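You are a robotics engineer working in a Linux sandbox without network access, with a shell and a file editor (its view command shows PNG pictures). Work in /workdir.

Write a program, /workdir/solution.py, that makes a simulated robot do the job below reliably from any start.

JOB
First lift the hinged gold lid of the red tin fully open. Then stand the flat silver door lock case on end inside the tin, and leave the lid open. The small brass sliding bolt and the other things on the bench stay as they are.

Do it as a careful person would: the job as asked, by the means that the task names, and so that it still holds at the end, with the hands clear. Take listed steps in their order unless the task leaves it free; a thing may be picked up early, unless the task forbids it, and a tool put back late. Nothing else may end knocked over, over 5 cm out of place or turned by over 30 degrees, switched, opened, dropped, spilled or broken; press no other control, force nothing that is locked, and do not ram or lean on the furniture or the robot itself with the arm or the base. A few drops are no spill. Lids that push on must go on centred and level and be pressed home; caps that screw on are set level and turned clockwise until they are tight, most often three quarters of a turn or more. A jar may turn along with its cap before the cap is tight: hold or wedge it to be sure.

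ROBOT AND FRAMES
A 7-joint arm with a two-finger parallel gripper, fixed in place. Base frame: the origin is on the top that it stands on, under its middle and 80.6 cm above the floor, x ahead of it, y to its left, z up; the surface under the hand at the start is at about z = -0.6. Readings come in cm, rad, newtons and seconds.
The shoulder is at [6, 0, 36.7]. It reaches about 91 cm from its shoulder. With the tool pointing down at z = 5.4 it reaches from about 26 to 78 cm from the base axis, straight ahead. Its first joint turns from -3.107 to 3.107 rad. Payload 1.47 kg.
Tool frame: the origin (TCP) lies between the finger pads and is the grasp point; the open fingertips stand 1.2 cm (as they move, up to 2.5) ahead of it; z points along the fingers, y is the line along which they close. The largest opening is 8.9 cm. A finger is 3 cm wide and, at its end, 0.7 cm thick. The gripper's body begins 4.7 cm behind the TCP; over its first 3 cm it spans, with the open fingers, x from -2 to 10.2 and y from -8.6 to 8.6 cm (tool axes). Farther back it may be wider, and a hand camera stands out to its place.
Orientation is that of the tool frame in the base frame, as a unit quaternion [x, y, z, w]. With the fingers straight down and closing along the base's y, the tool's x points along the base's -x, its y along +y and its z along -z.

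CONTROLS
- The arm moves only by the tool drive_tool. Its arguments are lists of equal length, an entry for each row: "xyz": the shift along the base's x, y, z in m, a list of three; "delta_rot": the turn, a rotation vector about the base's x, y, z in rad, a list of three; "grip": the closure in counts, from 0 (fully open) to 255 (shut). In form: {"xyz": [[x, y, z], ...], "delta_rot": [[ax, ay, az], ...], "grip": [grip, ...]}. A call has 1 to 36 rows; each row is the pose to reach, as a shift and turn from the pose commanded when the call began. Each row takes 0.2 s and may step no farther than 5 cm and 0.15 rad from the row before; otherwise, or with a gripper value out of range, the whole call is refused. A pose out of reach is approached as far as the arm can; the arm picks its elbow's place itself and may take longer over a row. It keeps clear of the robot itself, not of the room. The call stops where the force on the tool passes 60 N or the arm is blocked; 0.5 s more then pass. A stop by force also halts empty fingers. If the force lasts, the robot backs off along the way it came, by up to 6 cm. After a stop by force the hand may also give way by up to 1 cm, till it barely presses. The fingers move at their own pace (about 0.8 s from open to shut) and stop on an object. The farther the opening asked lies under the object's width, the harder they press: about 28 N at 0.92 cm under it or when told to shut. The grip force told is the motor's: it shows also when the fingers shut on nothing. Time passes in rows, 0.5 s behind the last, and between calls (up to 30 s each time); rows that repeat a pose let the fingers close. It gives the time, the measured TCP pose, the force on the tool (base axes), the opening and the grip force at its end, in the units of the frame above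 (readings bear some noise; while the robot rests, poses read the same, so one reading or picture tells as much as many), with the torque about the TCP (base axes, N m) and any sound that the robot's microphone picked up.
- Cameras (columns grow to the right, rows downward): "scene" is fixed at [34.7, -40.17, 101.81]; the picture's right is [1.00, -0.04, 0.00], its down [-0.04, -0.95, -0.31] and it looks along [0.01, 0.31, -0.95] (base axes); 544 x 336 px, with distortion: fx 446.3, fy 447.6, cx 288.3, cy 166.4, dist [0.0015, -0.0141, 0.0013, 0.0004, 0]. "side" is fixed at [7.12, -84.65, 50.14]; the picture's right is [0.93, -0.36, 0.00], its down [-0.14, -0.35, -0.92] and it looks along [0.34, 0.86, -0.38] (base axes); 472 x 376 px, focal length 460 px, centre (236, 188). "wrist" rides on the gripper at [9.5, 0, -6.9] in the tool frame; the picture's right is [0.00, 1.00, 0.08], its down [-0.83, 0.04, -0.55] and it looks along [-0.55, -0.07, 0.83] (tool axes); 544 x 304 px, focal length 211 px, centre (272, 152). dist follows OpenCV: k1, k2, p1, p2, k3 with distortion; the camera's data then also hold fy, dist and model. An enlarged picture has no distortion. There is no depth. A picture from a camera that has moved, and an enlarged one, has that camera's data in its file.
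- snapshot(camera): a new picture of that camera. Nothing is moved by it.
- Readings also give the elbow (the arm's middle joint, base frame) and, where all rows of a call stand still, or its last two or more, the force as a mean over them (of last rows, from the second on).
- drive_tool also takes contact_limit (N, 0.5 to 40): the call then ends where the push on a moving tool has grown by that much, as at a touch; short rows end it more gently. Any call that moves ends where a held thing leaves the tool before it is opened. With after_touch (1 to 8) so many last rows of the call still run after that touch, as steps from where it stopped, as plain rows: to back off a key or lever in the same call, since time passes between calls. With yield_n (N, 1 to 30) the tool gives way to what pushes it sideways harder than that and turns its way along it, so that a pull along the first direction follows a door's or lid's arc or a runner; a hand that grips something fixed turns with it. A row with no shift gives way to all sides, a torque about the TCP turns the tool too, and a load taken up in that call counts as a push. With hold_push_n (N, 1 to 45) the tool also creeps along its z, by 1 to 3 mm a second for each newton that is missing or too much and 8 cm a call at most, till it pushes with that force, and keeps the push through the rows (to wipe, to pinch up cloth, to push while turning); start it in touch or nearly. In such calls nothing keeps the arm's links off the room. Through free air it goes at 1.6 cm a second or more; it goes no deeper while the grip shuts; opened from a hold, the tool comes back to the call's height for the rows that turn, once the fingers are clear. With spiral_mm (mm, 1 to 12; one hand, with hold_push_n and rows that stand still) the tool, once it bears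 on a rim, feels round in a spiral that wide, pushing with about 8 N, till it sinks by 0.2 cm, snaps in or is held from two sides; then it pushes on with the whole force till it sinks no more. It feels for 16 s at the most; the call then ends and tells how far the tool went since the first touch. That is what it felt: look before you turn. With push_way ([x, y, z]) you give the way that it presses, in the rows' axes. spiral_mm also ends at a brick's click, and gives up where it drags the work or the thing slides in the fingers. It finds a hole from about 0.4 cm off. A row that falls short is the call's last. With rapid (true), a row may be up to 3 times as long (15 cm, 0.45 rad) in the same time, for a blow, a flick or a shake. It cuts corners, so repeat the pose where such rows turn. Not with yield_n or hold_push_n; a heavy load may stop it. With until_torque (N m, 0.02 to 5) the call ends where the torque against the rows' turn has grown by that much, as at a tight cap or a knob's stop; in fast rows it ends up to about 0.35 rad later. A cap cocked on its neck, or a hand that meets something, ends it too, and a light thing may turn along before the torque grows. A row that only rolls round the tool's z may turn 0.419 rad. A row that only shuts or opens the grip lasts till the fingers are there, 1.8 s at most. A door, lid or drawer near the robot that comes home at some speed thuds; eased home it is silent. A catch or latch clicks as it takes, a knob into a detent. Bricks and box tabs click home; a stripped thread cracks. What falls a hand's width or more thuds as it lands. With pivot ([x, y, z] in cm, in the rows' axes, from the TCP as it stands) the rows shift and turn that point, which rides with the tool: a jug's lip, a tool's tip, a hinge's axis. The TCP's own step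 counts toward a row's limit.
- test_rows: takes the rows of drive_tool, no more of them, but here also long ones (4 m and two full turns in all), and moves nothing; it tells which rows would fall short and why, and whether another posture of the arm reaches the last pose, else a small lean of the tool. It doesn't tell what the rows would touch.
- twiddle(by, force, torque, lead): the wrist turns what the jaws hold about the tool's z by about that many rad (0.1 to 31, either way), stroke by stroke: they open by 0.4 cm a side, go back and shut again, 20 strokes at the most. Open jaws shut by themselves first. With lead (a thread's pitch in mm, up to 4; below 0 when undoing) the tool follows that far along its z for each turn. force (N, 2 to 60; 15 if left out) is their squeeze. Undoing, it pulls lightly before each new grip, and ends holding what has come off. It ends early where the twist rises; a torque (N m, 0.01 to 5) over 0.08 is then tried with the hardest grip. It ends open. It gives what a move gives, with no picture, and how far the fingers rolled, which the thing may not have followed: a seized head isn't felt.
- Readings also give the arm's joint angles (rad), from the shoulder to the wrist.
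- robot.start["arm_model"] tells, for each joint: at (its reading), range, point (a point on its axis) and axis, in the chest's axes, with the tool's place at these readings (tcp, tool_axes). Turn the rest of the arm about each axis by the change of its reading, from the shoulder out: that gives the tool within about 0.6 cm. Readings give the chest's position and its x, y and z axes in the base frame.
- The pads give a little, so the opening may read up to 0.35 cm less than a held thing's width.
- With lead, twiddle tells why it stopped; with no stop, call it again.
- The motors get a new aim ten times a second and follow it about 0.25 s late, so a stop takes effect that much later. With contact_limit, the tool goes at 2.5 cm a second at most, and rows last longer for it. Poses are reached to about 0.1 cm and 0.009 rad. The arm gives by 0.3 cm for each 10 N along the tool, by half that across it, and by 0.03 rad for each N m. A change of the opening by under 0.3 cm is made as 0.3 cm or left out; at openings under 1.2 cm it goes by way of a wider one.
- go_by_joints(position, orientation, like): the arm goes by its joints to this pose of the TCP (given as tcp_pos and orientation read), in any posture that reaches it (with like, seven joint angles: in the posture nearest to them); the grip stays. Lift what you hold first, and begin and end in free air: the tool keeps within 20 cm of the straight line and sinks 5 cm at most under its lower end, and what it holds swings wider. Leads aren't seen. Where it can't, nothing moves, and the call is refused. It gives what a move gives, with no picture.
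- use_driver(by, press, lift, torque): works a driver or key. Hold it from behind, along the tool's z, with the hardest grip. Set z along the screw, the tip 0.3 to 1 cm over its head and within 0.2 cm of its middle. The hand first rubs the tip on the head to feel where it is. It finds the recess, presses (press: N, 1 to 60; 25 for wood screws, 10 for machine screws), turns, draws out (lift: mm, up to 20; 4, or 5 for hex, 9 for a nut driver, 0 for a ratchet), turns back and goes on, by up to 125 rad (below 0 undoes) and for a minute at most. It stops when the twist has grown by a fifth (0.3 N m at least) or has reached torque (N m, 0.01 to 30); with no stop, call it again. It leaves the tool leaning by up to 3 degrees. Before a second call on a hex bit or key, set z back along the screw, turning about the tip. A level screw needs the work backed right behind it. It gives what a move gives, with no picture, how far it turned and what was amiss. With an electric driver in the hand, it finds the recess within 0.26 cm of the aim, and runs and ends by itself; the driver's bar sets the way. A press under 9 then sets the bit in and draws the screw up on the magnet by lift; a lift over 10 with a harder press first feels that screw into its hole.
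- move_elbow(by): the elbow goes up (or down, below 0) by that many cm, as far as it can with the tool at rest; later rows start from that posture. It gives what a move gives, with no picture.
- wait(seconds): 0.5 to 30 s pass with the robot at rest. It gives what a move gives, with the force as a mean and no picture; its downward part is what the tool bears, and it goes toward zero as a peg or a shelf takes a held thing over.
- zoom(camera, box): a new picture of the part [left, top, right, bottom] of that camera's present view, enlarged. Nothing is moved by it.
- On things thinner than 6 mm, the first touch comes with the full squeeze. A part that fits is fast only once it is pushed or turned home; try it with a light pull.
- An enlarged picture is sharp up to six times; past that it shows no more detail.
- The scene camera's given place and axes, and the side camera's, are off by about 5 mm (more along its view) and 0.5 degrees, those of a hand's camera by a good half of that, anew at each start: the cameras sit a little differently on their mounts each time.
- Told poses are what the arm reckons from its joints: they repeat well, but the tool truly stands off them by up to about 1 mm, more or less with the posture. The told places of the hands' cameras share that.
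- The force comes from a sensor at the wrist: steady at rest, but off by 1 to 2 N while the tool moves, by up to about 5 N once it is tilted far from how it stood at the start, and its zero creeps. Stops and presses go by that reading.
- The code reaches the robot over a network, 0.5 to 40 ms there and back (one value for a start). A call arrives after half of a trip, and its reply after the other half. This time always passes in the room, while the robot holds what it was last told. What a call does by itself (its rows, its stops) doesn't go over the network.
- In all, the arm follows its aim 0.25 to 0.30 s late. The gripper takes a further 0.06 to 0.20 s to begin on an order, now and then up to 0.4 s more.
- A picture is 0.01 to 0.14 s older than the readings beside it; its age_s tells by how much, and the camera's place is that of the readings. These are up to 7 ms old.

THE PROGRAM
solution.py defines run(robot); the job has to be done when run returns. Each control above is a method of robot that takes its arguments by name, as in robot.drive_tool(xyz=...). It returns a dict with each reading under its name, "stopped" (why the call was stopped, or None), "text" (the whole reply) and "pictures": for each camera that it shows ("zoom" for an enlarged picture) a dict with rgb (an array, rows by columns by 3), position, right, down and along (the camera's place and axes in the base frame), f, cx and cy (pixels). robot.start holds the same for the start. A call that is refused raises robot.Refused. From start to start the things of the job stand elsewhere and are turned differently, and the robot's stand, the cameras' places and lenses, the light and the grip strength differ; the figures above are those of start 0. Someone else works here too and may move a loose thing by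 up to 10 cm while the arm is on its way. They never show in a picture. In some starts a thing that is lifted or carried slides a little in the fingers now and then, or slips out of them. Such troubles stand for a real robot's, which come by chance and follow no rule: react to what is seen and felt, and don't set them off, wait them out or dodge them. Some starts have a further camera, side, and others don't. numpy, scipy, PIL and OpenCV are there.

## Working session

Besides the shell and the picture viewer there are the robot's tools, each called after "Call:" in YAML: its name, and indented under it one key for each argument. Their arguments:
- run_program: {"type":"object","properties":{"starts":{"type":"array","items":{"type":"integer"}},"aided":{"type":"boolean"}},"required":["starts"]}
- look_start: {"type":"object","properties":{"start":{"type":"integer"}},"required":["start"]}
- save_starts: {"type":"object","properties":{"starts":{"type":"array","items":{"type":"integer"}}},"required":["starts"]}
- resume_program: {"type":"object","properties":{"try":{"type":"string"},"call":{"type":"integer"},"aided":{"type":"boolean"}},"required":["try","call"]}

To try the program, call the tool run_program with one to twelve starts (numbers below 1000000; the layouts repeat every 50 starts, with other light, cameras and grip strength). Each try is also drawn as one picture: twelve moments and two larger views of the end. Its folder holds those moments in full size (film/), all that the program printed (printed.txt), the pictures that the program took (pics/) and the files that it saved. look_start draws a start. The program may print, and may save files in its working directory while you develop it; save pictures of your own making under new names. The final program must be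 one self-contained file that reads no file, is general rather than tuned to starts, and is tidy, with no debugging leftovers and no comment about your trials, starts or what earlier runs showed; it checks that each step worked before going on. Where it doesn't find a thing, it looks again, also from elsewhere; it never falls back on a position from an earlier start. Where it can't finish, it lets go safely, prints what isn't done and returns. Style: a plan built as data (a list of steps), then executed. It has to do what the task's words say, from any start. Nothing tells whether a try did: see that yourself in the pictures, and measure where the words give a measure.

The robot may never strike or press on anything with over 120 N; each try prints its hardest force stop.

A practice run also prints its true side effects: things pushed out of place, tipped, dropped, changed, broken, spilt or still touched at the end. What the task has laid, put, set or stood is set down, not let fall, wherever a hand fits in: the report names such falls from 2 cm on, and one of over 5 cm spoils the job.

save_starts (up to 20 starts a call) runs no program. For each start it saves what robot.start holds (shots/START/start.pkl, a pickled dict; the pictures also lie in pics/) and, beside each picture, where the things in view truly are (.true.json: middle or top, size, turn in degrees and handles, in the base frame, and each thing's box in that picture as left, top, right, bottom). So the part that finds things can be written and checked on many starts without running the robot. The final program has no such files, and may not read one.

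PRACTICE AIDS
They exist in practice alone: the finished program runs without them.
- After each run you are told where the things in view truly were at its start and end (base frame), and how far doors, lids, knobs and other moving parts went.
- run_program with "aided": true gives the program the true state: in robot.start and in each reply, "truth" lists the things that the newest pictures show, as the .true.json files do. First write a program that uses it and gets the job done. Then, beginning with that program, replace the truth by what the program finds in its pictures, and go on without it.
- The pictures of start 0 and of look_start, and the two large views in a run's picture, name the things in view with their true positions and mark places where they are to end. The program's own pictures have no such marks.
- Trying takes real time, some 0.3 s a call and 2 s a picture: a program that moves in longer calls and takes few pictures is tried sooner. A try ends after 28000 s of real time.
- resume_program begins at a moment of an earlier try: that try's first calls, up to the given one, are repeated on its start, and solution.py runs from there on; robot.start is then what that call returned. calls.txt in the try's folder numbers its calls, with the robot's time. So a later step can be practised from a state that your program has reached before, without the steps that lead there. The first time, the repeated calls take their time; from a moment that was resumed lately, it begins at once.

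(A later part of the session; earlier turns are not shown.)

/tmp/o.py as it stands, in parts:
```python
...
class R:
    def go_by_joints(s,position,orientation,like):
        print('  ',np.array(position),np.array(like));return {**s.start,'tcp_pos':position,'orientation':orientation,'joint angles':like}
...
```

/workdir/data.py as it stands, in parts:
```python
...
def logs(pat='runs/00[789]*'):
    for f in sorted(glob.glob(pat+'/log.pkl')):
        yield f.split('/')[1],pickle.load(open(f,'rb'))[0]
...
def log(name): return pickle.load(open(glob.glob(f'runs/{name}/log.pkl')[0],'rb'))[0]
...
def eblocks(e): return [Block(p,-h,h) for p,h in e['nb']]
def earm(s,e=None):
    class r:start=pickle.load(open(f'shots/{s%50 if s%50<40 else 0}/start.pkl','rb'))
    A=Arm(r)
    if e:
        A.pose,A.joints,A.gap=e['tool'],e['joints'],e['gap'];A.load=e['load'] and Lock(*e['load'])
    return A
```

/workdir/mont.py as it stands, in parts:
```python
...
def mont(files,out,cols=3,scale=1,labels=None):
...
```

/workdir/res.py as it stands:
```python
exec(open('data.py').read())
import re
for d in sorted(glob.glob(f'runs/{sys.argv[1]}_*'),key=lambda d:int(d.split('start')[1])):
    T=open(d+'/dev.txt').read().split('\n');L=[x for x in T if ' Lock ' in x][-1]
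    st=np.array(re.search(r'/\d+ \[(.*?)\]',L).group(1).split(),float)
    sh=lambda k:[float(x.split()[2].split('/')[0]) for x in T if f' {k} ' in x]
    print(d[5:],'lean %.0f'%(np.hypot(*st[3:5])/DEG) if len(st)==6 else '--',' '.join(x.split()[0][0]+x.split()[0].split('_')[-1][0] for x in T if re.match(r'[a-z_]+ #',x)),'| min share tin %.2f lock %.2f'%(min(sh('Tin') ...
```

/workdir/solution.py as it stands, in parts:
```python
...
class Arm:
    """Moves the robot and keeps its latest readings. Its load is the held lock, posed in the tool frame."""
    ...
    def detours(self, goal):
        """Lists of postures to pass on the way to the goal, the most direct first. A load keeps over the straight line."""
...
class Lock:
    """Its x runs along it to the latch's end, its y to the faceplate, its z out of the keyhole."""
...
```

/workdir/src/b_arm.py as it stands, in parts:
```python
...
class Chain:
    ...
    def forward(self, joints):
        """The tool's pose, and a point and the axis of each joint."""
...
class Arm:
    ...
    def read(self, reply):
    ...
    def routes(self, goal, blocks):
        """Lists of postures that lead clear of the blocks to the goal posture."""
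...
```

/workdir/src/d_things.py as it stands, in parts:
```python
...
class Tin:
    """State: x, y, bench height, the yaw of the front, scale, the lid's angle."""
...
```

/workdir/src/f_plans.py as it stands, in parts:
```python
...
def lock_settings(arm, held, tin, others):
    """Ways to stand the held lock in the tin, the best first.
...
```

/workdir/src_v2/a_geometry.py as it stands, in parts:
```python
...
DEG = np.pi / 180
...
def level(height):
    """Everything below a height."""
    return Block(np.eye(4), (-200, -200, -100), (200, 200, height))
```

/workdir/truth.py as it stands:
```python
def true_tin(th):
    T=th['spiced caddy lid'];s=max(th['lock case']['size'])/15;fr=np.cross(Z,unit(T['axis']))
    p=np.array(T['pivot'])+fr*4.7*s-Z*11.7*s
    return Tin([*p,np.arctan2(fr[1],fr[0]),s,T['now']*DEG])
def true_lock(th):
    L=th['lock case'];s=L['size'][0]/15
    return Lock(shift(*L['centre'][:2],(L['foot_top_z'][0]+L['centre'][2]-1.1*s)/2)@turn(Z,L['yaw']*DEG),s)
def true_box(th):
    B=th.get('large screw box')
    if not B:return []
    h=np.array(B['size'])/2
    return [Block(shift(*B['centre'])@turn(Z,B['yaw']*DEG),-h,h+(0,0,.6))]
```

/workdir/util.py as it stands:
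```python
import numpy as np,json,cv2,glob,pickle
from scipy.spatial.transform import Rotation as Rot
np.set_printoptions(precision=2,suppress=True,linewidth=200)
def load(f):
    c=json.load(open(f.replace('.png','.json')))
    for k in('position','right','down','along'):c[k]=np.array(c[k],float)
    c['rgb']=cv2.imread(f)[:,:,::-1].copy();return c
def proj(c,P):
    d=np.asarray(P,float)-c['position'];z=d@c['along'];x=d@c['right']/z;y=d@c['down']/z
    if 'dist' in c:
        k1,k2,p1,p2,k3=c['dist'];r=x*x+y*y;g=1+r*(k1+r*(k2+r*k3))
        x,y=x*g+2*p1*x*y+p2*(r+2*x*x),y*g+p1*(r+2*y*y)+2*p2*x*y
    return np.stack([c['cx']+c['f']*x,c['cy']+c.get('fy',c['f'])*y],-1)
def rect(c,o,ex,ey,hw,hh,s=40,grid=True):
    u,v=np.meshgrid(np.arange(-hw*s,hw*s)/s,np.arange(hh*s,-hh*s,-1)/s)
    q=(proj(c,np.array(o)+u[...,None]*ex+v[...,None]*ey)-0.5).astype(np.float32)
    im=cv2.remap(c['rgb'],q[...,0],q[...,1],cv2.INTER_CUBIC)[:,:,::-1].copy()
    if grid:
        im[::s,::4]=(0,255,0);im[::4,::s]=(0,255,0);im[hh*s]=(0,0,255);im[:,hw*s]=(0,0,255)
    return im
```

```bash
cd /workdir && head -70 runs/016_start19/dev.txt | cut -c1-220; python res.py 016
```

```text
calibrate #0 0s
  [3] Fingers 0.65/27 [-0.17 -0.27  0.19] 
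find_tin #2 3s
  [6] Tin 0.50/213 [ 30.61 -33.19  -0.29   3.28   1.03   0.14] err [-0.   -0.01  0.03  0.89  0.02 -0.46]
find_lock #13 23s
  [8] Lock 0.49/76 [66.51  0.93 -0.28  6.14  1.03] err [-0.09 -0.07 -0.04] s0.008
  [9] Lock 0.43/149 [66.5   0.9  -0.01  6.15  1.03] err [-0.1  -0.1   0.22] s-0.001
  [9] Carton 0.50/139 [65.83 13.17 -0.23 -0.31 16.34 12.52  8.67] 
swing_lid #23 47s
  width 0.4 to 108 c1.9 [-1.  0.  0.]
  [10] Tin 0.45/112 [ 30.75 -33.14  -0.21   3.26   1.03   0.15] err [ 0.14  0.04  0.1  -0.31  0.03  0.23]
  [11] Tin 0.44/102 [ 30.71 -33.2   -0.18   3.27   1.03   0.15] err [ 0.1  -0.02  0.13  0.23  0.03  0.13]
  gap 0.4
find_tin #39 85s
  [13] Tin 0.54/210 [ 30.6  -33.35  -0.28   3.29   1.03   1.85] err [-0.02 -0.07  0.03  0.28  0.05  0.79]
pick_lock #48 100s
  end -1 dip 45 lean -14 swing 8 c6.7
  [14] Lock 0.45/79 [ 0.06  0.04 -0.18  0.   -0.   -0.  ] err [-0.03 -0.07  0.03] s-0.001
  [15] Lock 0.48/79 [ 0.1   0.06 -0.19  0.   -0.   -0.  ] err [ 0.   -0.06  0.03] s-0.001
  stop#59 drive_tool in row 18: TOUCH [61.81, 1.06, 3.1] [-0.3, 0.8, 0.6] [-0.07, 0.02, -0.07]
  stop#60 drive_tool in row 2: TOUCH [61.78, 1.04, 3.1] [0.1, 0.8, 1.2] [-0.1, 0.02, -0.07]
  left 0.22 [0.1 0.8 1.2]
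  [16] Lock 0.43/79 [ 0.1   0.08 -0.23 -0.   -0.   -0.  ] err [ 0.01 -0.04 -0.01] s-0.001
  gap 5.53
  [17] Lock 0.51/73 [-0.15 -0.01  0.28 -0.01 -0.11 -0.  ] err [ 0.01  0.02 -0.12] s-0.001
stand_lock #69 152s
  refused go_by_joints it found no way there; nothing moved
  refused go_by_joints it found no way there; nothing moved
  refused go_by_joints it found no way there; nothing moved
  refused go_by_joints it found no way there; nothing moved
  refused go_by_joints it found no way there; nothing moved
  refused go_by_joints it found no way there; nothing moved
  refused go_by_joints it found no way there; nothing moved
  refused go_by_joints it found no way there; nothing moved
  c2.6 short 0.0 [-0.62 -0.05 -0.78]
  [18] Lock 0.22/68 [ 0.78 -0.23  0.74  0.03  0.11 -0.03] err [ -2.76   0.06 -10.85] s-0.001
>> Could not stand the lock case in the tin: the lock case does not sit in the fingers as it should
stand_lock #86 179s
  c2.6 short 0.0 [-0.62 -0.05 -0.78]
  [19] Lock 0.19/71 [ 0.   -0.1   0.45  0.02  0.28 -0.02] err [-3.04  0.15 -9.93] s-0.001
>> Could not stand the lock case in the tin: the lock case does not sit in the fingers as it should
stand_lock #91 187s
  c3.1 short 0.0 [-0.62 -0.05 -0.78]
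  [20] Lock 0.24/68 [ 0.95 -0.22  0.74  0.02  0.1  -0.05] err [ -2.8    0.03 -10.93] s-0.001
>> Could not stand the lock case in the tin: the lock case does not sit in the fingers as it should
stand_lock #99 200s
  refused go_by_joints it found no way there; nothing moved
  refused go_by_joints it found no way there; nothing moved
  refused go_by_joints it found no way there; nothing moved
  refused go_by_joints it found no way there; nothing moved
  stop#124 drive_tool in row 3: the arm was blocked (forearm on something outside); the commanded pose i [53.03, 3.97, 23.79] [-0.5, 1.8, -3.9] [0.24, -0.08, -0.24]
  stop#125 drive_tool in row 6: the arm was blocked (forearm on something outside); the commanded pose i [53.09, 3.92, 23.82] [-0.2, 2.1, -4.3] [0.27, -0.15, -0.27]
  left 24.10 [-0.2  2.1 -4.3]
  refused drive_tool row 1 steps farther than a row can; nothing moved
>> Could not stand the lock case in the tin: row 1 steps farther than a row can; nothing moved
find_lock #129 358s
  [21] Lock 0.32/67 [74.96 -2.72 -0.25  6.15  1.05] err [ 0.36  0.08 -0.49] s0.028
  [22] Lock 0.36/142 [-0.08 -0.29  0.17 -0.18  0.02 -0.  ] err [ 0.4  -0.06 -0.46] s0.005
  [22] Carton 0.45/153 [65.74 13.43 -0.3  -0.31 16.45 12.85  8.64] 
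pick_lock #140 379s
  end -1 dip 45 lean -14 swing 8 c8.2
  [23] Lock 0.46/80 [-0.24 -0.04  0.07  0.   -0.    0.  ] err [ 0.16 -0.05 -0.38] s0.005
  [24] Lock 0.46/81 [-0.23 -0.07  0.12 -0.   -0.    0.  ] err [ 0.17 -0.08 -0.32] s0.005
  [25] Lock 0.46/78 [-0.27 -0.04  0.17  0.   -0.    0.  ] err [ 0.13 -0.03 -0.28] s0.005
  left 0.58 [0.9 3.8 6.2]
  gap 5.68
  [26] Lock 0.49/78 [-0.41 -0.01 -0.24 -0.01 -0.16 -0.01] err [ 0.01 -0.02 -0.25] s0.005
stand_lock #160 433s
  c4.0 short 0.0 [-0.57 -0.14 -0.81]
  [27] Lock 0.27/54 [ 0.05 -0.08 -0.3  -0.03 -1.18 -0.01] err [-1.25 -0.23 -2.3 ] s0.005
016_start14 lean 3 cc ft fl sl ft pl sl ft sl ft fl pl sl ft fl ee | min share tin 0.30 lock 0.44 carton [0.51, 0.51] short ['0.0'] ref 0 400s
016_start15 lean 15 cc ft fl sl ft sl ft sl ft sl ft pl sl ft fl ee | min share tin 0.37 lock 0.34 carton [0.41] short ['0.0'] ref 0 333s
016_start16 lean 14 cc ft fl sl ft sl ft pl sl ft fl ee | min share tin 0.42 lock 0.38 carton [0.52] short ['0.0'] ref 0 245s
016_start17 lean 14 cc ft fl sl ft pl sl ft fl ee | min share tin 0.41 lock 0.46 carton [0.48] short ['0.0'] ref 1 219s
016_start18 lean 14 cc ft fl sl ft pl sl ft fl ee | min share tin 0.49 lock 0.45 carton [0.53] short ['0.0'] ref 0 261s
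016_start19 -- cc ft fl sl ft pl sl sl sl sl fl pl sl sl sl sl fl fl fl fl fl fl fl fl fl fl fl fl fl fl ee | min share tin 0.44 lock 0.02 carton [0.5, 0.45] short ['0.0'] ref 13 3427s
```

View /workdir/runs/016_start19/film.png

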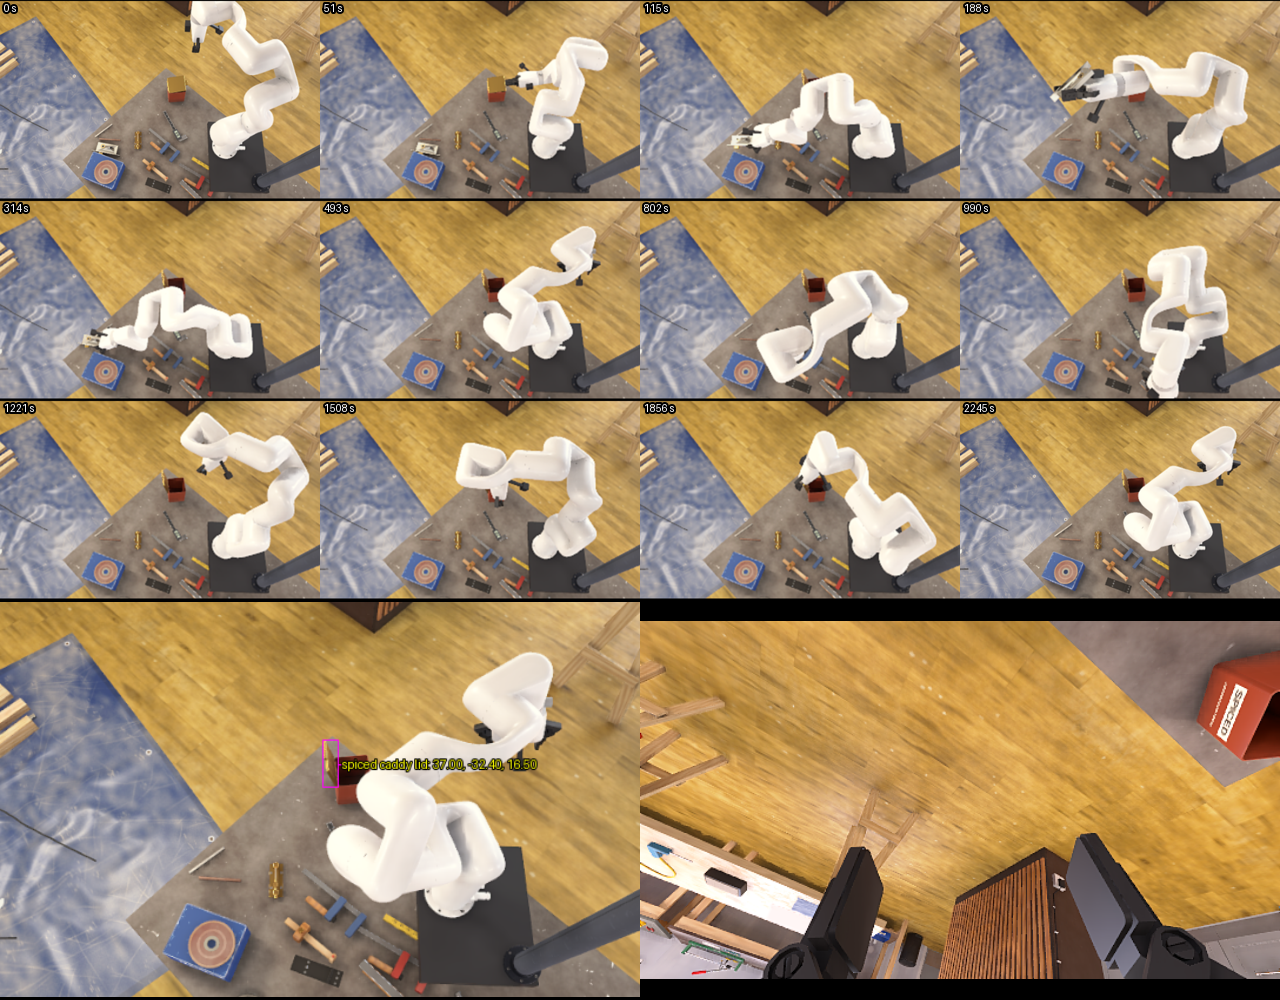

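```bash
cd /workdir && sed -n 66,128p runs/016_start19/calls.txt | cut -c1-260; sed -n 70,95p runs/016_start19/dev.txt | cut -c1-200; cat data.py mont.py
```

```text
66 110.5 s drive_tool
67 114.7 s drive_tool
68 115.7 s wait
69 115.7 s snapshot
70 122.2 s go_by_joints
71 123.4 s go_by_joints
72 126.1 s go_by_joints
73 128.8 s go_by_joints
74 130.2 s go_by_joints
75 130.3 s test_rows
76 131.3 s wait
77 131.3 s snapshot
78 133.0 s wait
79 135.0 s go_by_joints
80 135.0 s test_rows
81 136.0 s wait
82 136.1 s snapshot
83 137.8 s wait
84 140.0 s go_by_joints
85 140.9 s go_by_joints
86 141.9 s go_by_joints
87 142.8 s go_by_joints
88 142.9 s test_rows
89 143.9 s wait
90 143.9 s snapshot
91 145.6 s wait
92 147.0 s go_by_joints
93 150.1 s go_by_joints
94 152.3 s go_by_joints
95 155.7 s go_by_joints
96 158.4 s go_by_joints
97 160.8 s go_by_joints
98 162.3 s go_by_joints
99 165.0 s go_by_joints
100 172.8 s drive_tool
101 180.6 s drive_tool
102 188.4 s drive_tool
103 196.2 s drive_tool
104 204.0 s drive_tool
105 211.7 s drive_tool
106 219.5 s drive_tool
107 227.3 s drive_tool
108 235.1 s drive_tool
109 242.8 s drive_tool
110 250.6 s drive_tool
111 258.4 s drive_tool
112 259.5 s drive_tool
113 261.2 s drive_tool
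114 262.4 s drive_tool
115 265.9 s drive_tool
116 267.0 s wait
117 268.6 s go_by_joints
118 270.8 s go_by_joints
119 273.1 s go_by_joints
120 274.4 s go_by_joints
121 275.7 s drive_tool
122 276.8 s wait
123 276.8 s zoom
124 279.7 s go_by_joints
125 281.6 s go_by_joints
126 282.6 s wait
127 282.7 s zoom
128 293.0 s drive_tool
  [27] Lock 0.27/54 [ 0.05 -0.08 -0.3  -0.03 -1.18 -0.01] err [-1.25 -0.23 -2.3 ] s0.005
>> Could not stand the lock case in the tin: the lock case does not sit in the fingers as it should
stand_lock #168 455s
  c3.5 short 0.0 [-0.59 -0.01 -0.8 ]
  [28] Lock 0.19/75 [-1.44 -0.06 -0.18  0.01  0.12 -0.02] err [-4.89  0.27 -3.58] s0.005
>> Could not stand the lock case in the tin: the lock case does not sit in the fingers as it should
stand_lock #176 469s
  c3.8 short 0.0 [-0.59 -0.01 -0.8 ]
  [29] Lock 0.21/73 [-0.67 -0.04 -0.58 -0.01 -0.05 -0.03] err [-5.    0.32 -3.79] s0.005
>> Could not stand the lock case in the tin: the lock case does not sit in the fingers as it should
stand_lock #181 479s
  stop#185 drive_tool in row 15: TOUCH [70.45, -3.06, 14.17] [0.3, 0.3, -2.9] [0.07, -0.06, 0.0]
  stop#186 drive_tool in row 4: TOUCH [70.43, -3.05, 14.17] [0.3, 0.3, -2.2] [0.04, -0.08, -0.02]
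  stop#187 drive_tool in row 3: TOUCH [70.43, -3.05, 14.17] [0.4, 0.3, -2.0] [0.02, -0.09, -0.03]
  left 14.45 [ 0.4  0.3 -2. ]
>> Could not stand the lock case in the tin: the lock case needs a new grip
find_lock #190 529s
  [30] Lock 0.07/77 [ 79.5  -20.22  -0.28   2.27   0.99] err [-0.52  9.88 77.96] s-0.034
>> Could not find the lock case: it is nowhere to be seen
find_lock #243 724s
  [55] Lock 0.07/82 [89.61  9.62 -0.3   2.41  1.06] err [ 9.6  39.69 77.86] s0.038
>> Could not find the lock case: it is nowhere to be seen
find_lock #300 941s
  [80] Lock 0.13/19 [ 96.23 -17.03  -0.29   1.95   1.01] err [16.33 13.17 78.32] s-0.016
>> Could not find the lock case: it is nowhere to be seen
find_lock #357 1149s
import glob,json,pickle,time,sys,os
for f in sorted(glob.glob('src/[a-f]_*.py'))+['truth.py']:exec(open(f).read())
from mont import mont
from util import proj,rect
np.set_printoptions(precision=2,suppress=True,linewidth=200)
def shots():
    for d in sorted(glob.glob('shots/*'),key=lambda d:int(d.split('/')[1])):
        s=int(d.split('/')[1]);st=pickle.load(open(d+'/start.pkl','rb'));th={}
        for f in glob.glob(d+'/pics/*.true.json'):
            for t in json.load(open(f))['things']: th[t['name']]=t
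        yield s,st,th
def logs(pat='runs/00[789]*'):
    for f in sorted(glob.glob(pat+'/log.pkl')):
        yield f.split('/')[1],pickle.load(open(f,'rb'))[0]
def arr(p): return {k:(np.array(v,float) if k in('position','right','down','along') else v) for k,v in p.items()}
def mkview(pic,tool=None,gap=None,fix=np.eye(4),screens=()):
    P=camera_pose(pic)
    if tool is not None:P=tool@fix@inverse(tool)@P
    return View(pic['rgb'],P,pic['f'],(pic['cx'],pic['cy']),(Fingers(tool,gap).blocks() if gap is not None else [])+list(screens))
def draw(v,things,k=2,edges=False):
    im=v.rgb[:,:,::-1].copy()
    if edges:
        m=v.maps[:12].min(0);im//=3;im[m<.7]=(0,140,255);im[m==0]=255;im[(v.maps[RED]==0)&(m>.7),2]=120;im[(v.maps[BLUE]==0)&(m>.7),0]=200
    im=cv2.resize(im,None,fx=k,fy=k,interpolation=cv2.INTER_CUBIC)
    for t in things:
        M=Marks(v,t);px,la=M.pixels,M.layers;m=M.match(px,1.5)
        for p,l,g in zip(px,la,m):
            if l<12:cv2.circle(im,tuple((p*k).astype(int)),1,(0,255,0) if g>.5 else (255,0,255),-1)
    return im
def log(name): return pickle.load(open(glob.glob(f'runs/{name}/log.pkl')[0],'rb'))[0]
def eview(e,screens=(),fingers=True):
    P=camera_pose(e['pic'])
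    w=e['src']=='wrist' or e['cam']=='wrist'
    if w and e['offset'] is not None:P=shift(*e['tool'][:3,:3]@e['offset'])@P
    return View(e['pic']['rgb'],P,e['pic']['f'],(e['pic']['cx'],e['pic']['cy']),(Fingers(e['tool'],e['gap']).blocks() if w and fingers else [])+list(screens))
def eblocks(e): return [Block(p,-h,h) for p,h in e['nb']]
def earm(s,e=None):
    class r:start=pickle.load(open(f'shots/{s%50 if s%50<40 else 0}/start.pkl','rb'))
    A=Arm(r)
    if e:
        A.pose,A.joints,A.gap=e['tool'],e['joints'],e['gap'];A.load=e['load'] and Lock(*e['load'])
    return A
import sys,cv2,numpy as np
def mont(files,out,cols=3,scale=1,labels=None):
    ims=[cv2.imread(f) if isinstance(f,str) else f for f in files]
    h=max(i.shape[0] for i in ims);w=max(i.shape[1] for i in ims)
    rows=(len(ims)+cols-1)//cols
    M=np.zeros((rows*h,cols*w,3),np.uint8)
    for k,i in enumerate(ims):
        i=i.copy()
        l=labels[k] if labels else (files[k] if isinstance(files[k],str) else '')
        cv2.putText(i,str(l)[-40:],(2,12),0,0.4,(0,0,0),3);cv2.putText(i,str(l)[-40:],(2,12),0,0.4,(0,255,255),1)
        M[k//cols*h:k//cols*h+i.shape[0],k%cols*w:k%cols*w+i.shape[1]]=i
    if scale!=1:M=cv2.resize(M,None,fx=scale,fy=scale,interpolation=cv2.INTER_AREA if scale<1 else cv2.INTER_CUBIC)
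    cv2.imwrite(out,M)
if __name__=='__main__':
    mont(sys.argv[4:],sys.argv[1],int(sys.argv[2]),float(sys.argv[3]))
```

```bash
cd /workdir && cat > t1.py <<'E'
from data import *
L=log('016_start19')
ims=[];lab=[]
for i in (17,18,19,26,27,28):
    e=L[i];print(i,e['n'],e['joints'],e['tool'][:3,3],'z',e['tool'][:3,2],'x',e['tool'][:3,0],e['gap'],[ (t['centre'],t.get('size')) for t in e['truth'] if t['name']=='lock case'])
    ims.append(e['pic']['rgb'][:,:,::-1].copy());lab.append(i)
mont(ims,'m.png',3,1,lab)
E
python t1.py; ls runs/016_start19/ runs/016_start19/film
```

```text
17 69 [ 0.09  0.5  -0.1   2.45 -0.08 -0.59  0.09] [61.61  0.5  15.79] z [ 0.7   0.01 -0.71] x [0.71 0.01 0.7 ] 5.49 [([66.5, 0.5, 13.4], [15.4, 5.4, 2.3])]
18 85 [-1.4   0.33 -0.06  2.03 -2.31 -1.05 -2.09] [ 28.56 -33.52  27.37] z [ 0.61  0.14 -0.78] x [-0.78 -0.06 -0.62] 5.36 [([31.8, -33.5, 32.2], [15.4, 5.4, 2.3])]
19 90 [-1.4   0.33 -0.06  2.03 -2.31 -1.05 -2.09] [ 28.56 -33.52  27.37] z [ 0.61  0.14 -0.78] x [-0.78 -0.06 -0.62] 5.36 [([31.8, -33.5, 32.2], [15.4, 5.4, 2.3])]
26 160 [ 0.21  0.65 -0.24  2.11  0.1  -0.33 -0.12] [70.04 -3.37 15.37] z [ 0.66 -0.13 -0.74] x [0.75 0.13 0.65] 5.6 [([74.2, -3.8, 12.9], [15.4, 5.4, 2.3])]
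27 167 [-1.76 -0.1   0.48  2.39  0.79  1.07  1.13] [ 28.71 -33.63  26.97] z [ 0.55  0.22 -0.81] x [-0.79 -0.18 -0.58] 5.4 [([34.8, -31.8, 26.6], [15.4, 5.4, 2.3])]
28 175 [-1.23 -0.18 -0.02  2.51  0.84  0.9   1.36] [ 28.68 -33.55  26.97] z [ 0.59  0.09 -0.8 ] x [-0.81  0.07 -0.58] 5.4 [([35.0, -33.5, 26.6], [15.4, 5.4, 2.3])]
runs/016_start19/:
calls.txt
dev.txt
film
film.png
log.pkl
pics
printed.txt
solution.py

runs/016_start19/film:
00_0s.png
01_51s.png
02_115s.png
03_188s.png
04_314s.png
05_493s.png
06_802s.png
07_990s.png
08_1221s.png
09_1508s.png
10_1856s.png
11_2245s.png
```

View /workdir/m.png

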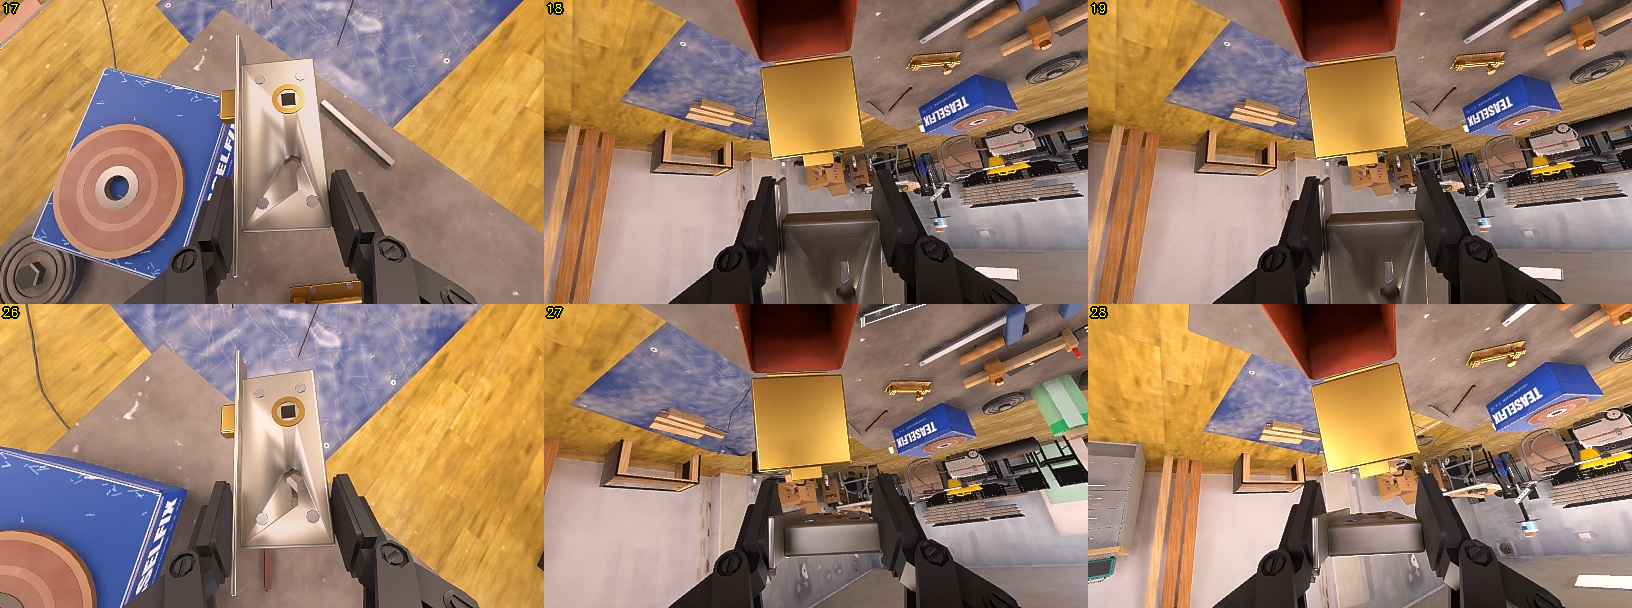

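```bash
cd /workdir && cat > t2.py <<'E'
from data import *
import re
for name,L in logs('runs/01[2-6]*'):
    txt=open(f'runs/{name}/dev.txt').read()
    picks=re.findall(r'end (-?\d) dip (\d+) lean (-?\d+)',txt)
    out=[]
    for i,e in enumerate(L):
        if e['tag']=='see_load':
            m=re.search(r'\[%d\] Lock (\S+) \[(.*?)\]'%i,txt)
            w=max(e['th']['lock case']['size'])/15*5.22
            s=np.array(m.group(2).split(),float) if m else np.zeros(6)
            out.append('%s %+.2f d%.0f s%.1f'%(e['step'][0],e['gap']-w,s[4]/DEG,np.linalg.norm(s[:3])))
    print(name,picks,' | '.join(out))
E
python t2.py
```

```text
012_start1 [('-1', '45', '0'), ('-1', '45', '0')] p +0.06 d0 s0.3 | s +0.06 d-2 s0.3
012_start11 [('-1', '45', '-12')] p +0.03 d-2 s0.1 | s +0.03 d-2 s0.2
012_start2 [('-1', '45', '0')] p +0.05 d-0 s0.1 | s +0.05 d2 s0.1
012_start27 [('-1', '50', '-14')] p +0.01 d-3 s0.1 | s +0.01 d-28 s0.4 | s +0.01 d-28 s0.4
012_start4 [('-1', '45', '-6'), ('-1', '45', '0')] p -4.84 d0 s0.0 | p +0.04 d1 s0.1 | s +0.04 d3 s0.2
012_start5 [('-1', '45', '0')] p +0.04 d1 s0.1 | s +0.04 d1 s0.2
012_start6 [('-1', '45', '0'), ('-1', '45', '0')] p +0.02 d1 s0.2 | s +0.02 d0 s0.2
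012_start7 [('-1', '45', '0')] p +0.02 d2 s0.2 | s +0.02 d2 s0.2
013_start2 [('-1', '50', '0')] p +0.05 d0 s0.2 | s +0.05 d-2 s0.9 | s +0.05 d-1 s0.9
013_start7 [('-1', '45', '0')] p +0.02 d2 s0.3 | s +0.02 d1 s0.2
013_start8 [('-1', '45', '0'), ('-1', '45', '0')] p -5.12 d0 s0.0 | p +0.00 d-2 s0.2 | s +0.00 d-11 s0.1 | s +0.00 d-11 s0.2
013_start9 [('-1', '45', '0')] p +0.03 d1 s0.1 | s +0.03 d2 s0.2
014_start10 [('-1', '55', '0')] p +0.03 d1 s0.1 | s +0.03 d-1 s0.2
014_start12 [('-1', '55', '-14')] p +0.04 d1 s0.3 | s +0.04 d1 s0.3
014_start2 [('-1', '50', '0')] p +0.05 d1 s0.1 | s +0.05 d1 s0.2
014_start24 [('-1', '50', '0')] p +0.04 d2 s0.2 | s +0.04 d2 s0.2
014_start34 [('-1', '50', '0'), ('-1', '50', '0')] p -4.84 d0 s0.0 | p -0.01 d-0 s0.1 | s -0.01 d-1 s0.1
014_start8 [('-1', '45', '0')] p +0.00 d1 s0.2 | s +0.00 d2 s0.2
015_start0 [('-1', '45', '0'), ('-1', '45', '-14')] p +0.03 d-2 s0.2 | s +0.03 d-2 s0.2
015_start13 [('-1', '45', '0')] p +0.04 d2 s0.0 | s +0.04 d3 s0.5 | s +0.04 d2 s0.5
016_start14 [('-1', '45', '0'), ('-1', '45', '0')] p +0.06 d2 s0.2 | s +0.06 d2 s0.1 | p +0.04 d0 s0.1 | s +0.04 d2 s0.3
016_start15 [('-1', '45', '-6')] p +0.04 d-49 s0.5 | s +0.04 d-53 s0.4 | s +0.04 d-53 s0.4
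016_start16 [('-1', '45', '0')] p +0.05 d1 s0.1 | s +0.05 d1 s0.2
016_start17 [('-1', '45', '0')] p +0.04 d1 s0.2 | s +0.04 d1 s0.1
016_start18 [('-1', '45', '0')] p +0.04 d1 s0.3 | s +0.04 d-3 s0.3 | s +0.04 d-2 s0.8 | s +0.04 d-2 s0.8
016_start19 [('-1', '45', '-14'), ('-1', '45', '-14')] p +0.13 d-6 s0.3 | s +0.00 d6 s1.1 | s +0.00 d16 s0.5 | s +0.00 d6 s1.2 | p +0.24 d-9 s0.5 | s +0.04 d-68 s0.3 | s +0.04 d7 s1.5 | s +0.04 d-3 s0.9
```

```bash
cd /workdir && grep -c refused runs/01[2-6]*/dev.txt | grep -v ':0'; cat > t3.py <<'E'
from data import *
L=log('016_start19');e=L[17];A=earm(19,e);tin=Tin(e['tin'])
goal=L[18]['joints']
blocks=[*tin.blocks(),*eblocks(e),level(tin.state[2]+6)]
print(A.joints,goal, A.chain.low,A.chain.high)
for r in A.routes(goal,blocks):
    print('route');P=A.chain.forward(r)[0]
    for j,p in zip(r,P):print('  ',j,p[:3,3],p[:3,2])
for s in lock_settings(A,A.load,tin,eblocks(e))[:8]:print('%.1f'%s.cost,s.joints,s.path[0][:3,2])
E
python t3.py; cat ed.py
```

```text
runs/012_start7/dev.txt:3
runs/013_start7/dev.txt:3
runs/016_start17/dev.txt:1
runs/016_start19/dev.txt:13
[ 0.09  0.5  -0.1   2.45 -0.08 -0.59  0.09] [-1.4   0.33 -0.06  2.03 -2.31 -1.05 -2.09] [-3.05 -2.02 -3.05 -0.05 -3.05 -1.66 -3.05] [3.05 2.06 3.05 3.16 3.05 2.4  3.05]
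route
   [ 0.09  0.05 -0.1   2.45 -0.08 -0.59  0.09] [65.18  0.82 42.01] [ 0.94  0.03 -0.33]
   [-0.66 -0.04 -0.08  2.24 -1.2  -0.82 -1.  ] [ 58.   -17.84  52.34] [ 0.98  0.03 -0.19]
   [-1.4  -0.12 -0.06  2.03 -2.31 -1.05 -2.09] [ 28.62 -33.92  44.37] [ 0.67 -0.2  -0.72]
   [-1.4   0.33 -0.06  2.03 -2.31 -1.05 -2.09] [ 28.55 -33.54  27.37] [ 0.61  0.14 -0.78]
route
   [ 0.09 -0.2   0.    1.7  -0.08 -0.59  0.09] [53.54  5.66 97.64] [0.79 0.11 0.61]
   [-0.66 -0.2   0.    1.7  -1.2  -0.82 -1.  ] [53.77 -9.46 85.89] [0.94 0.13 0.32]
   [-1.4  -0.2   0.    1.7  -2.31 -1.05 -2.09] [ 31.2  -36.02  60.02] [ 0.72 -0.42 -0.55]
   [-1.4   0.33 -0.06  2.03 -2.31 -1.05 -2.09] [ 28.55 -33.54  27.37] [ 0.61  0.14 -0.78]
route
   [ 0.09  0.05 -0.1   2.45 -0.08 -0.59  0.09] [65.18  0.82 42.01] [ 0.94  0.03 -0.33]
   [ 0.09 -0.2   0.    1.7  -0.08 -0.59  0.09] [53.54  5.66 97.64] [0.79 0.11 0.61]
   [-0.66 -0.2   0.    1.7  -1.2  -0.82 -1.  ] [53.77 -9.46 85.89] [0.94 0.13 0.32]
   [-1.4  -0.2   0.    1.7  -2.31 -1.05 -2.09] [ 31.2  -36.02  60.02] [ 0.72 -0.42 -0.55]
   [-1.4  -0.12 -0.06  2.03 -2.31 -1.05 -2.09] [ 28.62 -33.92  44.37] [ 0.67 -0.2  -0.72]
   [-1.4   0.33 -0.06  2.03 -2.31 -1.05 -2.09] [ 28.55 -33.54  27.37] [ 0.61  0.14 -0.78]
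2.9 [-1.34 -0.12  0.    2.47  0.96  1.04  1.07] [ 0.69  0.16 -0.7 ]
3.3 [-1.32 -0.16 -0.    2.53  1.03  0.97  1.17] [ 0.71  0.09 -0.7 ]
3.2 [-1.78 -0.13  0.43  2.47  1.    1.08  1.04] [ 0.69  0.16 -0.7 ]
3.1 [-1.44  0.38 -0.06  2.07 -2.2  -1.09 -2.24] [ 0.69  0.16 -0.7 ]
3.4 [-0.7  -0.15 -0.62  2.48  0.9   0.98  1.12] [ 0.69  0.16 -0.7 ]
3.5 [-0.62 -0.15 -0.7   2.48  0.88  0.96  1.12] [ 0.69  0.16 -0.7 ]
3.4 [-1.94 -0.14  0.59  2.47  1.02  1.1   1.03] [ 0.69  0.16 -0.7 ]
3.5 [-0.94 -0.18 -0.37  2.53  0.97  0.92  1.2 ] [ 0.71  0.09 -0.7 ]
import glob
def rep(a,b,n=1):
    hit=[f for f in glob.glob('src/*.py') if a in open(f).read()]
    assert len(hit)==1,(hit,a[:70])
    s=open(hit[0]).read();assert s.count(a)==n,(s.count(a),a[:70])
    open(hit[0],'w').write(s.replace(a,b))
def span(a,z,b):
    "replace from a up to (not including) z; z=None: to the end"
    hit=[f for f in glob.glob('src/*.py') if a in open(f).read()]
    assert len(hit)==1,(hit,a[:70])
    s=open(hit[0]).read();assert s.count(a)==1,a
    i=s.index(a);j=len(s) if z is None else s.index(z,i+1)
    open(hit[0],'w').write(s[:i]+b+s[j:])
```

```bash
cd /workdir && cat > x1.py <<'E'

def run(robot):
    np.set_printoptions(precision=2,suppress=True,linewidth=200)
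    import pickle
    A=Arm(robot)
    def go(j,like=True):
        j=np.array(j);p=A.chain.forward(j[None])[0][0]
        try:
            r=robot.go_by_joints(position=p[:3,3].tolist(),like=j.tolist(),orientation=Rotation.from_matrix(p[:3,:3]).as_quat().tolist())
            A.read(r);print('ok',j,'->',A.joints,p[:3,3],r['t']);return True
        except robot.Refused as e:print('REF',j,p[:3,3],p[:3,2],str(e)[:200]);return False
    j0=A.joints.copy();print(j0)
    for d in ([0,-.45,0,0,0,0,0],[0,-.1,0,0,0,0,0],[-.3,0,0,0,0,0,0],[0,0,0,0,0,0,.5],[0,0,0,0,-.5,0,0],[0,0,0,0,0,.1,0],[-.37,-.04,0,-.1,-.56,-.12,-.55]):
        if go(j0+d):go(j0)
    g=np.array([-1.4,0.33,-0.06,2.03,-2.31,-1.05,-2.09])
    A.load=Lock(np.eye(4),1)
    st=list(A.detours(g))
    print(len(st))
    for s in st[1:4]:
        print('route')
        done=[]
        for j in list(s)+[g]:
            if not go(j):break
            done.append(j)
        for j in done[-2::-1]+([j0] if done else []):go(j)
E
cat src/[a-g]_*.py x1.py > solution.py; python -c "import solution"; python - <<'E'
import pickle
s=pickle.load(open('/workdir/shots/19/start.pkl','rb'));print(s.keys())
E
```

```text
dict_keys(['stopped', 'text', 't', 'tcp_pos', 'orientation', 'contact_force', 'ft_torque', 'finger_gap', 'gripper_force', 'joint angles', 'elbow', 'chest position', 'chest axes', 'pictures', 'arm_model'])
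```

Call:
resume_program:
  try: "016_start19"
  call: 69

```text
start 19: the program ran to its end; ended at 171 s after 38 calls; force stops 0; side effects: lock case was dropped, not set down; picture: runs/017_start19/film.png
truly, at the start (base frame, cm): spiced caddy lid middle [30.6, -33.2, 12.8], turned to 8.3 degrees (shut 0.0, open 105.0); lock case middle [66.6, 1.0, 0.9], turned -8.0 degrees; spiced tea caddy middle [30.6, -33.2, 5.7], turned -83.0 degrees
truly, at the end (base frame, cm): spiced caddy lid middle [37.0, -32.4, 16.5], turned to 105.0 degrees (shut 0.0, open 105.0); lock case middle [55.3, -16.3, 2.5], turned -134.0 degrees; door spindle middle [65.9, -4.3, 0.2], turned -2.0 degrees; grinding disc middle [63.9, 16.0, 8.5], turned -3.0 degrees; bolt knob middle [50.5, -4.2, 1.1], slid to -0.0 (shut 0.0, open 3.2); large screw box middle [65.4, 14.9, 4.0], turned -26.0 degrees; barrel bolt middle [50.6, -4.7, 0.7], turned -86.0 degrees; door spindle middle [70.0, -9.4, 0.2], turned 43.0 degrees; lock latch middle [53.6, -18.4, 5.5], slid to -0.0 (shut 0.0, open 1.1); gauge fence middle [42.7, 9.5, 1.7], slid to 0.0 (shut 0.0, open 7.6); blue clamp jaw middle [37.6, -0.6, 0.7], slid to -3.39 (shut -3.4, open 10.7); pencil gauge middle [40.5, 11.2, 1.7], turned -37.0 degrees; strap hinge leaf middle [40.1, 18.2, -0.1], turned to -0.0 degrees (shut 0.0, open 175.0); sliding clamp middle [38.2, -2.4, 0.7], turned -38.0 degrees; backing pad middle [54.9, 29.4, 0.9], turned -42.0 degrees; digital caliper middle [30.8, -14.4, 0.3], turned -61.0 degrees
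truly, parts that move: spiced caddy lid turns from 0 (shut) to 105 (open) degrees: 8.3 at the start, 7.5 to 105 on the way, 105 at the end; caliper jaw slides from 0 (shut) to 110 (open) mm: -0 at the start, -0 to -0 on the way, -0 at the end; blue clamp jaw slides from -34 (shut) to 107 (open) mm: -33.9 at the start, -33.9 to -33.9 on the way, -33.9 at the end; bolt knob slides from 0 (shut) to 32 (open) mm: -0 at the start, -0 to -0 on the way, -0 at the end; gauge fence slides from 0 (shut) to 76 (open) mm: 0 at the start, 0 to 0 on the way, 0 at the end; strap hinge leaf turns from 0 (shut) to 175 (open) degrees: -0 at the start, -0 to -0 on the way, -0 at the end; lock latch slides from 0 (shut) to 11 (open) mm: -0 at the start, -0 to -0 on the way, -0 at the end
.42 -1.85 -1.02 -1.75] [ 28.42 -33.74  27.53] 139.6
ok [-1.26  0.21 -0.07  2.43 -1.84 -1.02 -1.75] -> [-1.24  0.21 -0.1   2.42 -1.85 -1.02 -1.74] [ 36.72 -25.17  28.61] 140.4
ok [-0.89  0.25 -0.09  2.72 -1.21 -1.   -1.35] -> [-0.88  0.25 -0.1   2.72 -1.22 -1.   -1.35] [ 45.02 -16.6   25.68] 142.0
ok [-0.34  0.29 -0.1   2.73 -0.57 -0.89 -0.64] -> [-0.35  0.29 -0.09  2.73 -0.58 -0.89 -0.63] [53.31 -8.03 22.76] 143.6
ok [ 0.09  0.5  -0.1   2.45 -0.08 -0.59  0.09] -> [ 0.07  0.49 -0.08  2.45 -0.07 -0.58  0.08] [61.62  0.49 15.8 ] 145.2
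route
ok [-0.37  0.12 -0.09  2.74 -0.69 -0.76 -0.52] -> [-0.35  0.12 -0.12  2.74 -0.69 -0.76 -0.52] [53.31 -8.03 26.76] 146.7
ok [-0.91  0.1  -0.09  2.69 -1.35 -0.95 -1.15] -> [-0.87  0.1  -0.13  2.7  -1.34 -0.95 -1.16] [ 45.02 -16.6   29.68] 148.2
ok [-1.25  0.12 -0.07  2.37 -1.92 -1.06 -1.58] -> [-1.18  0.13 -0.14  2.37 -1.92 -1.07 -1.58] [ 36.72 -25.17  32.61] 149.6
ok [-1.4   0.33 -0.06  2.03 -2.31 -1.05 -2.09] -> [-1.35  0.33 -0.11  2.03 -2.29 -1.06 -2.1 ] [ 28.42 -33.74  27.53] 150.9
ok [-1.25  0.12 -0.07  2.37 -1.92 -1.06 -1.58] -> [-1.26  0.12 -0.06  2.37 -1.93 -1.05 -1.57] [ 36.72 -25.17  32.61] 152.3
ok [-0.91  0.1  -0.09  2.69 -1.35 -0.95 -1.15] -> [-0.92  0.1  -0.08  2.69 -1.34 -0.95 -1.16] [ 45.02 -16.6   29.68] 153.7
ok [-0.37  0.12 -0.09  2.74 -0.69 -0.76 -0.52] -> [-0.4   0.12 -0.07  2.74 -0.69 -0.75 -0.52] [53.31 -8.03 26.76] 156.0
ok [ 0.09  0.5  -0.1   2.45 -0.08 -0.59  0.09] -> [ 0.07  0.5  -0.09  2.45 -0.08 -0.59  0.09] [61.62  0.49 15.8 ] 157.5
route
ok [-0.43 -0.05 -0.09  2.69 -0.95 -0.61 -0.26] -> [-0.27 -0.05 -0.24  2.69 -0.93 -0.61 -0.28] [53.31 -8.03 31.76] 160.0
ok [-0.92 -0.05 -0.09  2.61 -1.53 -0.91 -0.87] -> [-0.87 -0.04 -0.14  2.61 -1.52 -0.91 -0.88] [ 45.02 -16.6   34.68] 161.5
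ok [-1.23  0.03 -0.08  2.28 -2.01 -1.11 -1.38] -> [-1.01  0.03 -0.3   2.29 -2.   -1.12 -1.4 ] [ 36.72 -25.17  37.61] 162.9
ok [-1.4   0.33 -0.06  2.03 -2.31 -1.05 -2.09] -> [-1.37  0.33 -0.09  2.03 -2.3  -1.05 -2.1 ] [ 28.42 -33.74  27.53] 164.4
ok [-1.23  0.03 -0.08  2.28 -2.01 -1.11 -1.38] -> [-1.25  0.03 -0.05  2.28 -2.01 -1.11 -1.38] [ 36.72 -25.17  37.61] 166.0
ok [-0.92 -0.05 -0.09  2.61 -1.53 -0.91 -0.87] -> [-1.09 -0.05  0.08  2.61 -1.53 -0.91 -0.87] [ 45.02 -16.6   34.68] 167.3
ok [-0.43 -0.05 -0.09  2.69 -0.95 -0.61 -0.26] -> [-0.46 -0.05 -0.06  2.69 -0.95 -0.62 -0.26] [53.31 -8.03 31.76] 169.7
ok [ 0.09  0.5  -0.1   2.45 -0.08 -0.59  0.09] -> [ 0.05  0.49 -0.07  2.45 -0.07 -0.58  0.07] [61.62  0.49 15.8 ] 171.4
```

```bash
cd /workdir && head -20 runs/017_start19/printed.txt | cut -c1-220
```

```text
[ 0.09  0.5  -0.1   2.45 -0.08 -0.59  0.09]
ok [ 0.09  0.05 -0.1   2.45 -0.08 -0.59  0.09] -> [ 0.08  0.04 -0.1   2.45 -0.07 -0.58  0.09] [65.18  0.8  42.  ] 117.0
ok [ 0.09  0.5  -0.1   2.45 -0.08 -0.59  0.09] -> [ 0.08  0.5  -0.09  2.45 -0.06 -0.6   0.07] [61.62  0.49 15.8 ] 118.4
ok [ 0.09  0.4  -0.1   2.45 -0.08 -0.59  0.09] -> [ 0.07  0.4  -0.08  2.45 -0.07 -0.58  0.08] [63.42  0.65 21.44] 119.5
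ok [ 0.09  0.5  -0.1   2.45 -0.08 -0.59  0.09] -> [ 0.07  0.5  -0.08  2.45 -0.06 -0.59  0.07] [61.62  0.49 15.8 ] 120.4
ok [-0.21  0.5  -0.1   2.45 -0.08 -0.59  0.09] -> [-0.2   0.5  -0.11  2.45 -0.08 -0.58  0.1 ] [ 59.28 -15.97  15.8 ] 122.3
ok [ 0.09  0.5  -0.1   2.45 -0.08 -0.59  0.09] -> [ 0.09  0.5  -0.1   2.45 -0.07 -0.58  0.09] [61.62  0.49 15.8 ] 123.4
ok [ 0.09  0.5  -0.1   2.45 -0.08 -0.59  0.59] -> [ 0.08  0.49 -0.07  2.45 -0.01 -0.57  0.52] [61.62  0.49 15.8 ] 124.7
ok [ 0.09  0.5  -0.1   2.45 -0.08 -0.59  0.09] -> [ 0.08  0.5  -0.09  2.45 -0.09 -0.59  0.1 ] [61.62  0.49 15.8 ] 126.8
ok [ 0.09  0.5  -0.1   2.45 -0.58 -0.59  0.09] -> [ 0.07  0.48 -0.07  2.46 -0.53 -0.58  0.04] [58.51  9.82 14.73] 128.2
ok [ 0.09  0.5  -0.1   2.45 -0.08 -0.59  0.09] -> [ 0.09  0.5  -0.11  2.45 -0.09 -0.58  0.1 ] [61.62  0.49 15.8 ] 129.5
ok [ 0.09  0.5  -0.1   2.45 -0.08 -0.49  0.09] -> [ 0.07  0.47 -0.1   2.45 -0.1  -0.49  0.11] [60.3   0.26 13.59] 130.4
ok [ 0.09  0.5  -0.1   2.45 -0.08 -0.59  0.09] -> [ 0.09  0.49 -0.11  2.45 -0.08 -0.58  0.1 ] [61.62  0.49 15.8 ] 131.3
ok [-0.28  0.46 -0.1   2.35 -0.64 -0.71 -0.46] -> [-0.29  0.45 -0.09  2.35 -0.65 -0.7  -0.45] [63.94 -9.37 23.19] 132.7
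ok [ 0.09  0.5  -0.1   2.45 -0.08 -0.59  0.09] -> [ 0.1   0.49 -0.1   2.45 -0.05 -0.58  0.07] [61.62  0.49 15.8 ] 134.2
10
route
ok [-0.34  0.29 -0.1   2.73 -0.57 -0.89 -0.64] -> [-0.35  0.28 -0.09  2.73 -0.58 -0.89 -0.63] [53.31 -8.03 22.76] 135.8
ok [-0.89  0.25 -0.09  2.72 -1.21 -1.   -1.35] -> [-0.87  0.24 -0.11  2.72 -1.22 -1.   -1.34] [ 45.02 -16.6   25.68] 137.4
ok [-1.26  0.21 -0.07  2.43 -1.84 -1.02 -1.75] -> [-1.24  0.21 -0.09  2.42 -1.85 -1.02 -1.74] [ 36.72 -25.17  28.61] 139.0
```

```bash
cd /workdir && cat > t4.py <<'E'
from data import *
L=log('016_start19');e=L[17];A=earm(19,e);tin=Tin(e['tin']);A.load=Lock(*L[18]['load'])
blocks=[*tin.blocks(),*eblocks(e),level(tin.state[2]+6)]
out=[]
for s in lock_settings(A,A.load,tin,eblocks(e))[:5]:
    print('%.1f'%s.cost,s.joints,s.path[0][:3,2])
    for r in A.routes(s.joints,blocks):
        P=A.chain.forward(r)[0];print('  route',len(r),P[:,2,3],P[:,2,2])
        if P[:,2,3].max()<45:out.append(np.round(r,4).tolist())
open('x1.py','w').write('''
def run(robot):
    np.set_printoptions(precision=2,suppress=True,linewidth=200)
    A=Arm(robot)
    def go(j,say=True):
        j=np.array(j);p=A.chain.forward(j[None])[0][0]
        try:
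            r=robot.go_by_joints(position=p[:3,3].tolist(),like=j.tolist(),orientation=Rotation.from_matrix(p[:3,:3]).as_quat().tolist())
            A.read(r)
            if say:print('ok',j,'%%.2f'%%np.abs(A.joints-j).max())
            return True
        except robot.Refused as e:print('REF',j,p[:3,3],p[:3,2]);return False
    j0=A.joints.copy();print(j0)
    for s in %r:
        print('route')
        done=[]
        for j in s:
            if not go(j):break
            done.append(j)
        for j in done[-2::-1]+([j0] if done else []):go(j,False)
'''%out[:5])
E
python t4.py; cat src/[a-g]_*.py x1.py > solution.py; python -c "import solution"
```

```text
2.5 [-1.29 -0.16  0.    2.47  0.85  0.98  1.19] [ 0.61  0.14 -0.78]
  route 2 [80.86 27.41] [-0.11 -0.78]
  route 3 [97.64 67.34 27.41] [ 0.61 -0.51 -0.78]
2.6 [-1.03 -0.16 -0.24  2.48  0.82  0.95  1.22] [ 0.61  0.14 -0.78]
  route 2 [81.2  27.41] [-0.1  -0.78]
  route 3 [97.64 67.33 27.41] [ 0.61 -0.52 -0.78]
2.8 [-1.24 -0.22 -0.    2.54  0.92  0.87  1.29] [ 0.62  0.05 -0.78]
  route 2 [82.1  27.41] [-0.06 -0.78]
  route 3 [97.64 69.72 27.41] [ 0.61 -0.42 -0.78]
2.8 [-0.78 -0.18 -0.49  2.48  0.77  0.92  1.25] [ 0.61  0.14 -0.78]
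  route 2 [81.6  27.41] [-0.09 -0.78]
  route 3 [97.64 67.35 27.41] [ 0.61 -0.53 -0.78]
2.6 [-1.42  0.33 -0.02  2.03 -2.33 -1.04 -2.08] [ 0.61  0.14 -0.78]
  route 4 [42.01 52.26 44.2  27.41] [-0.33 -0.19 -0.72 -0.78]
  route 4 [97.64 85.75 59.85 27.41] [ 0.61  0.31 -0.55 -0.78]
  route 6 [42.01 97.64 85.75 59.85 44.2  27.41] [-0.33  0.61  0.31 -0.55 -0.72 -0.78]
```

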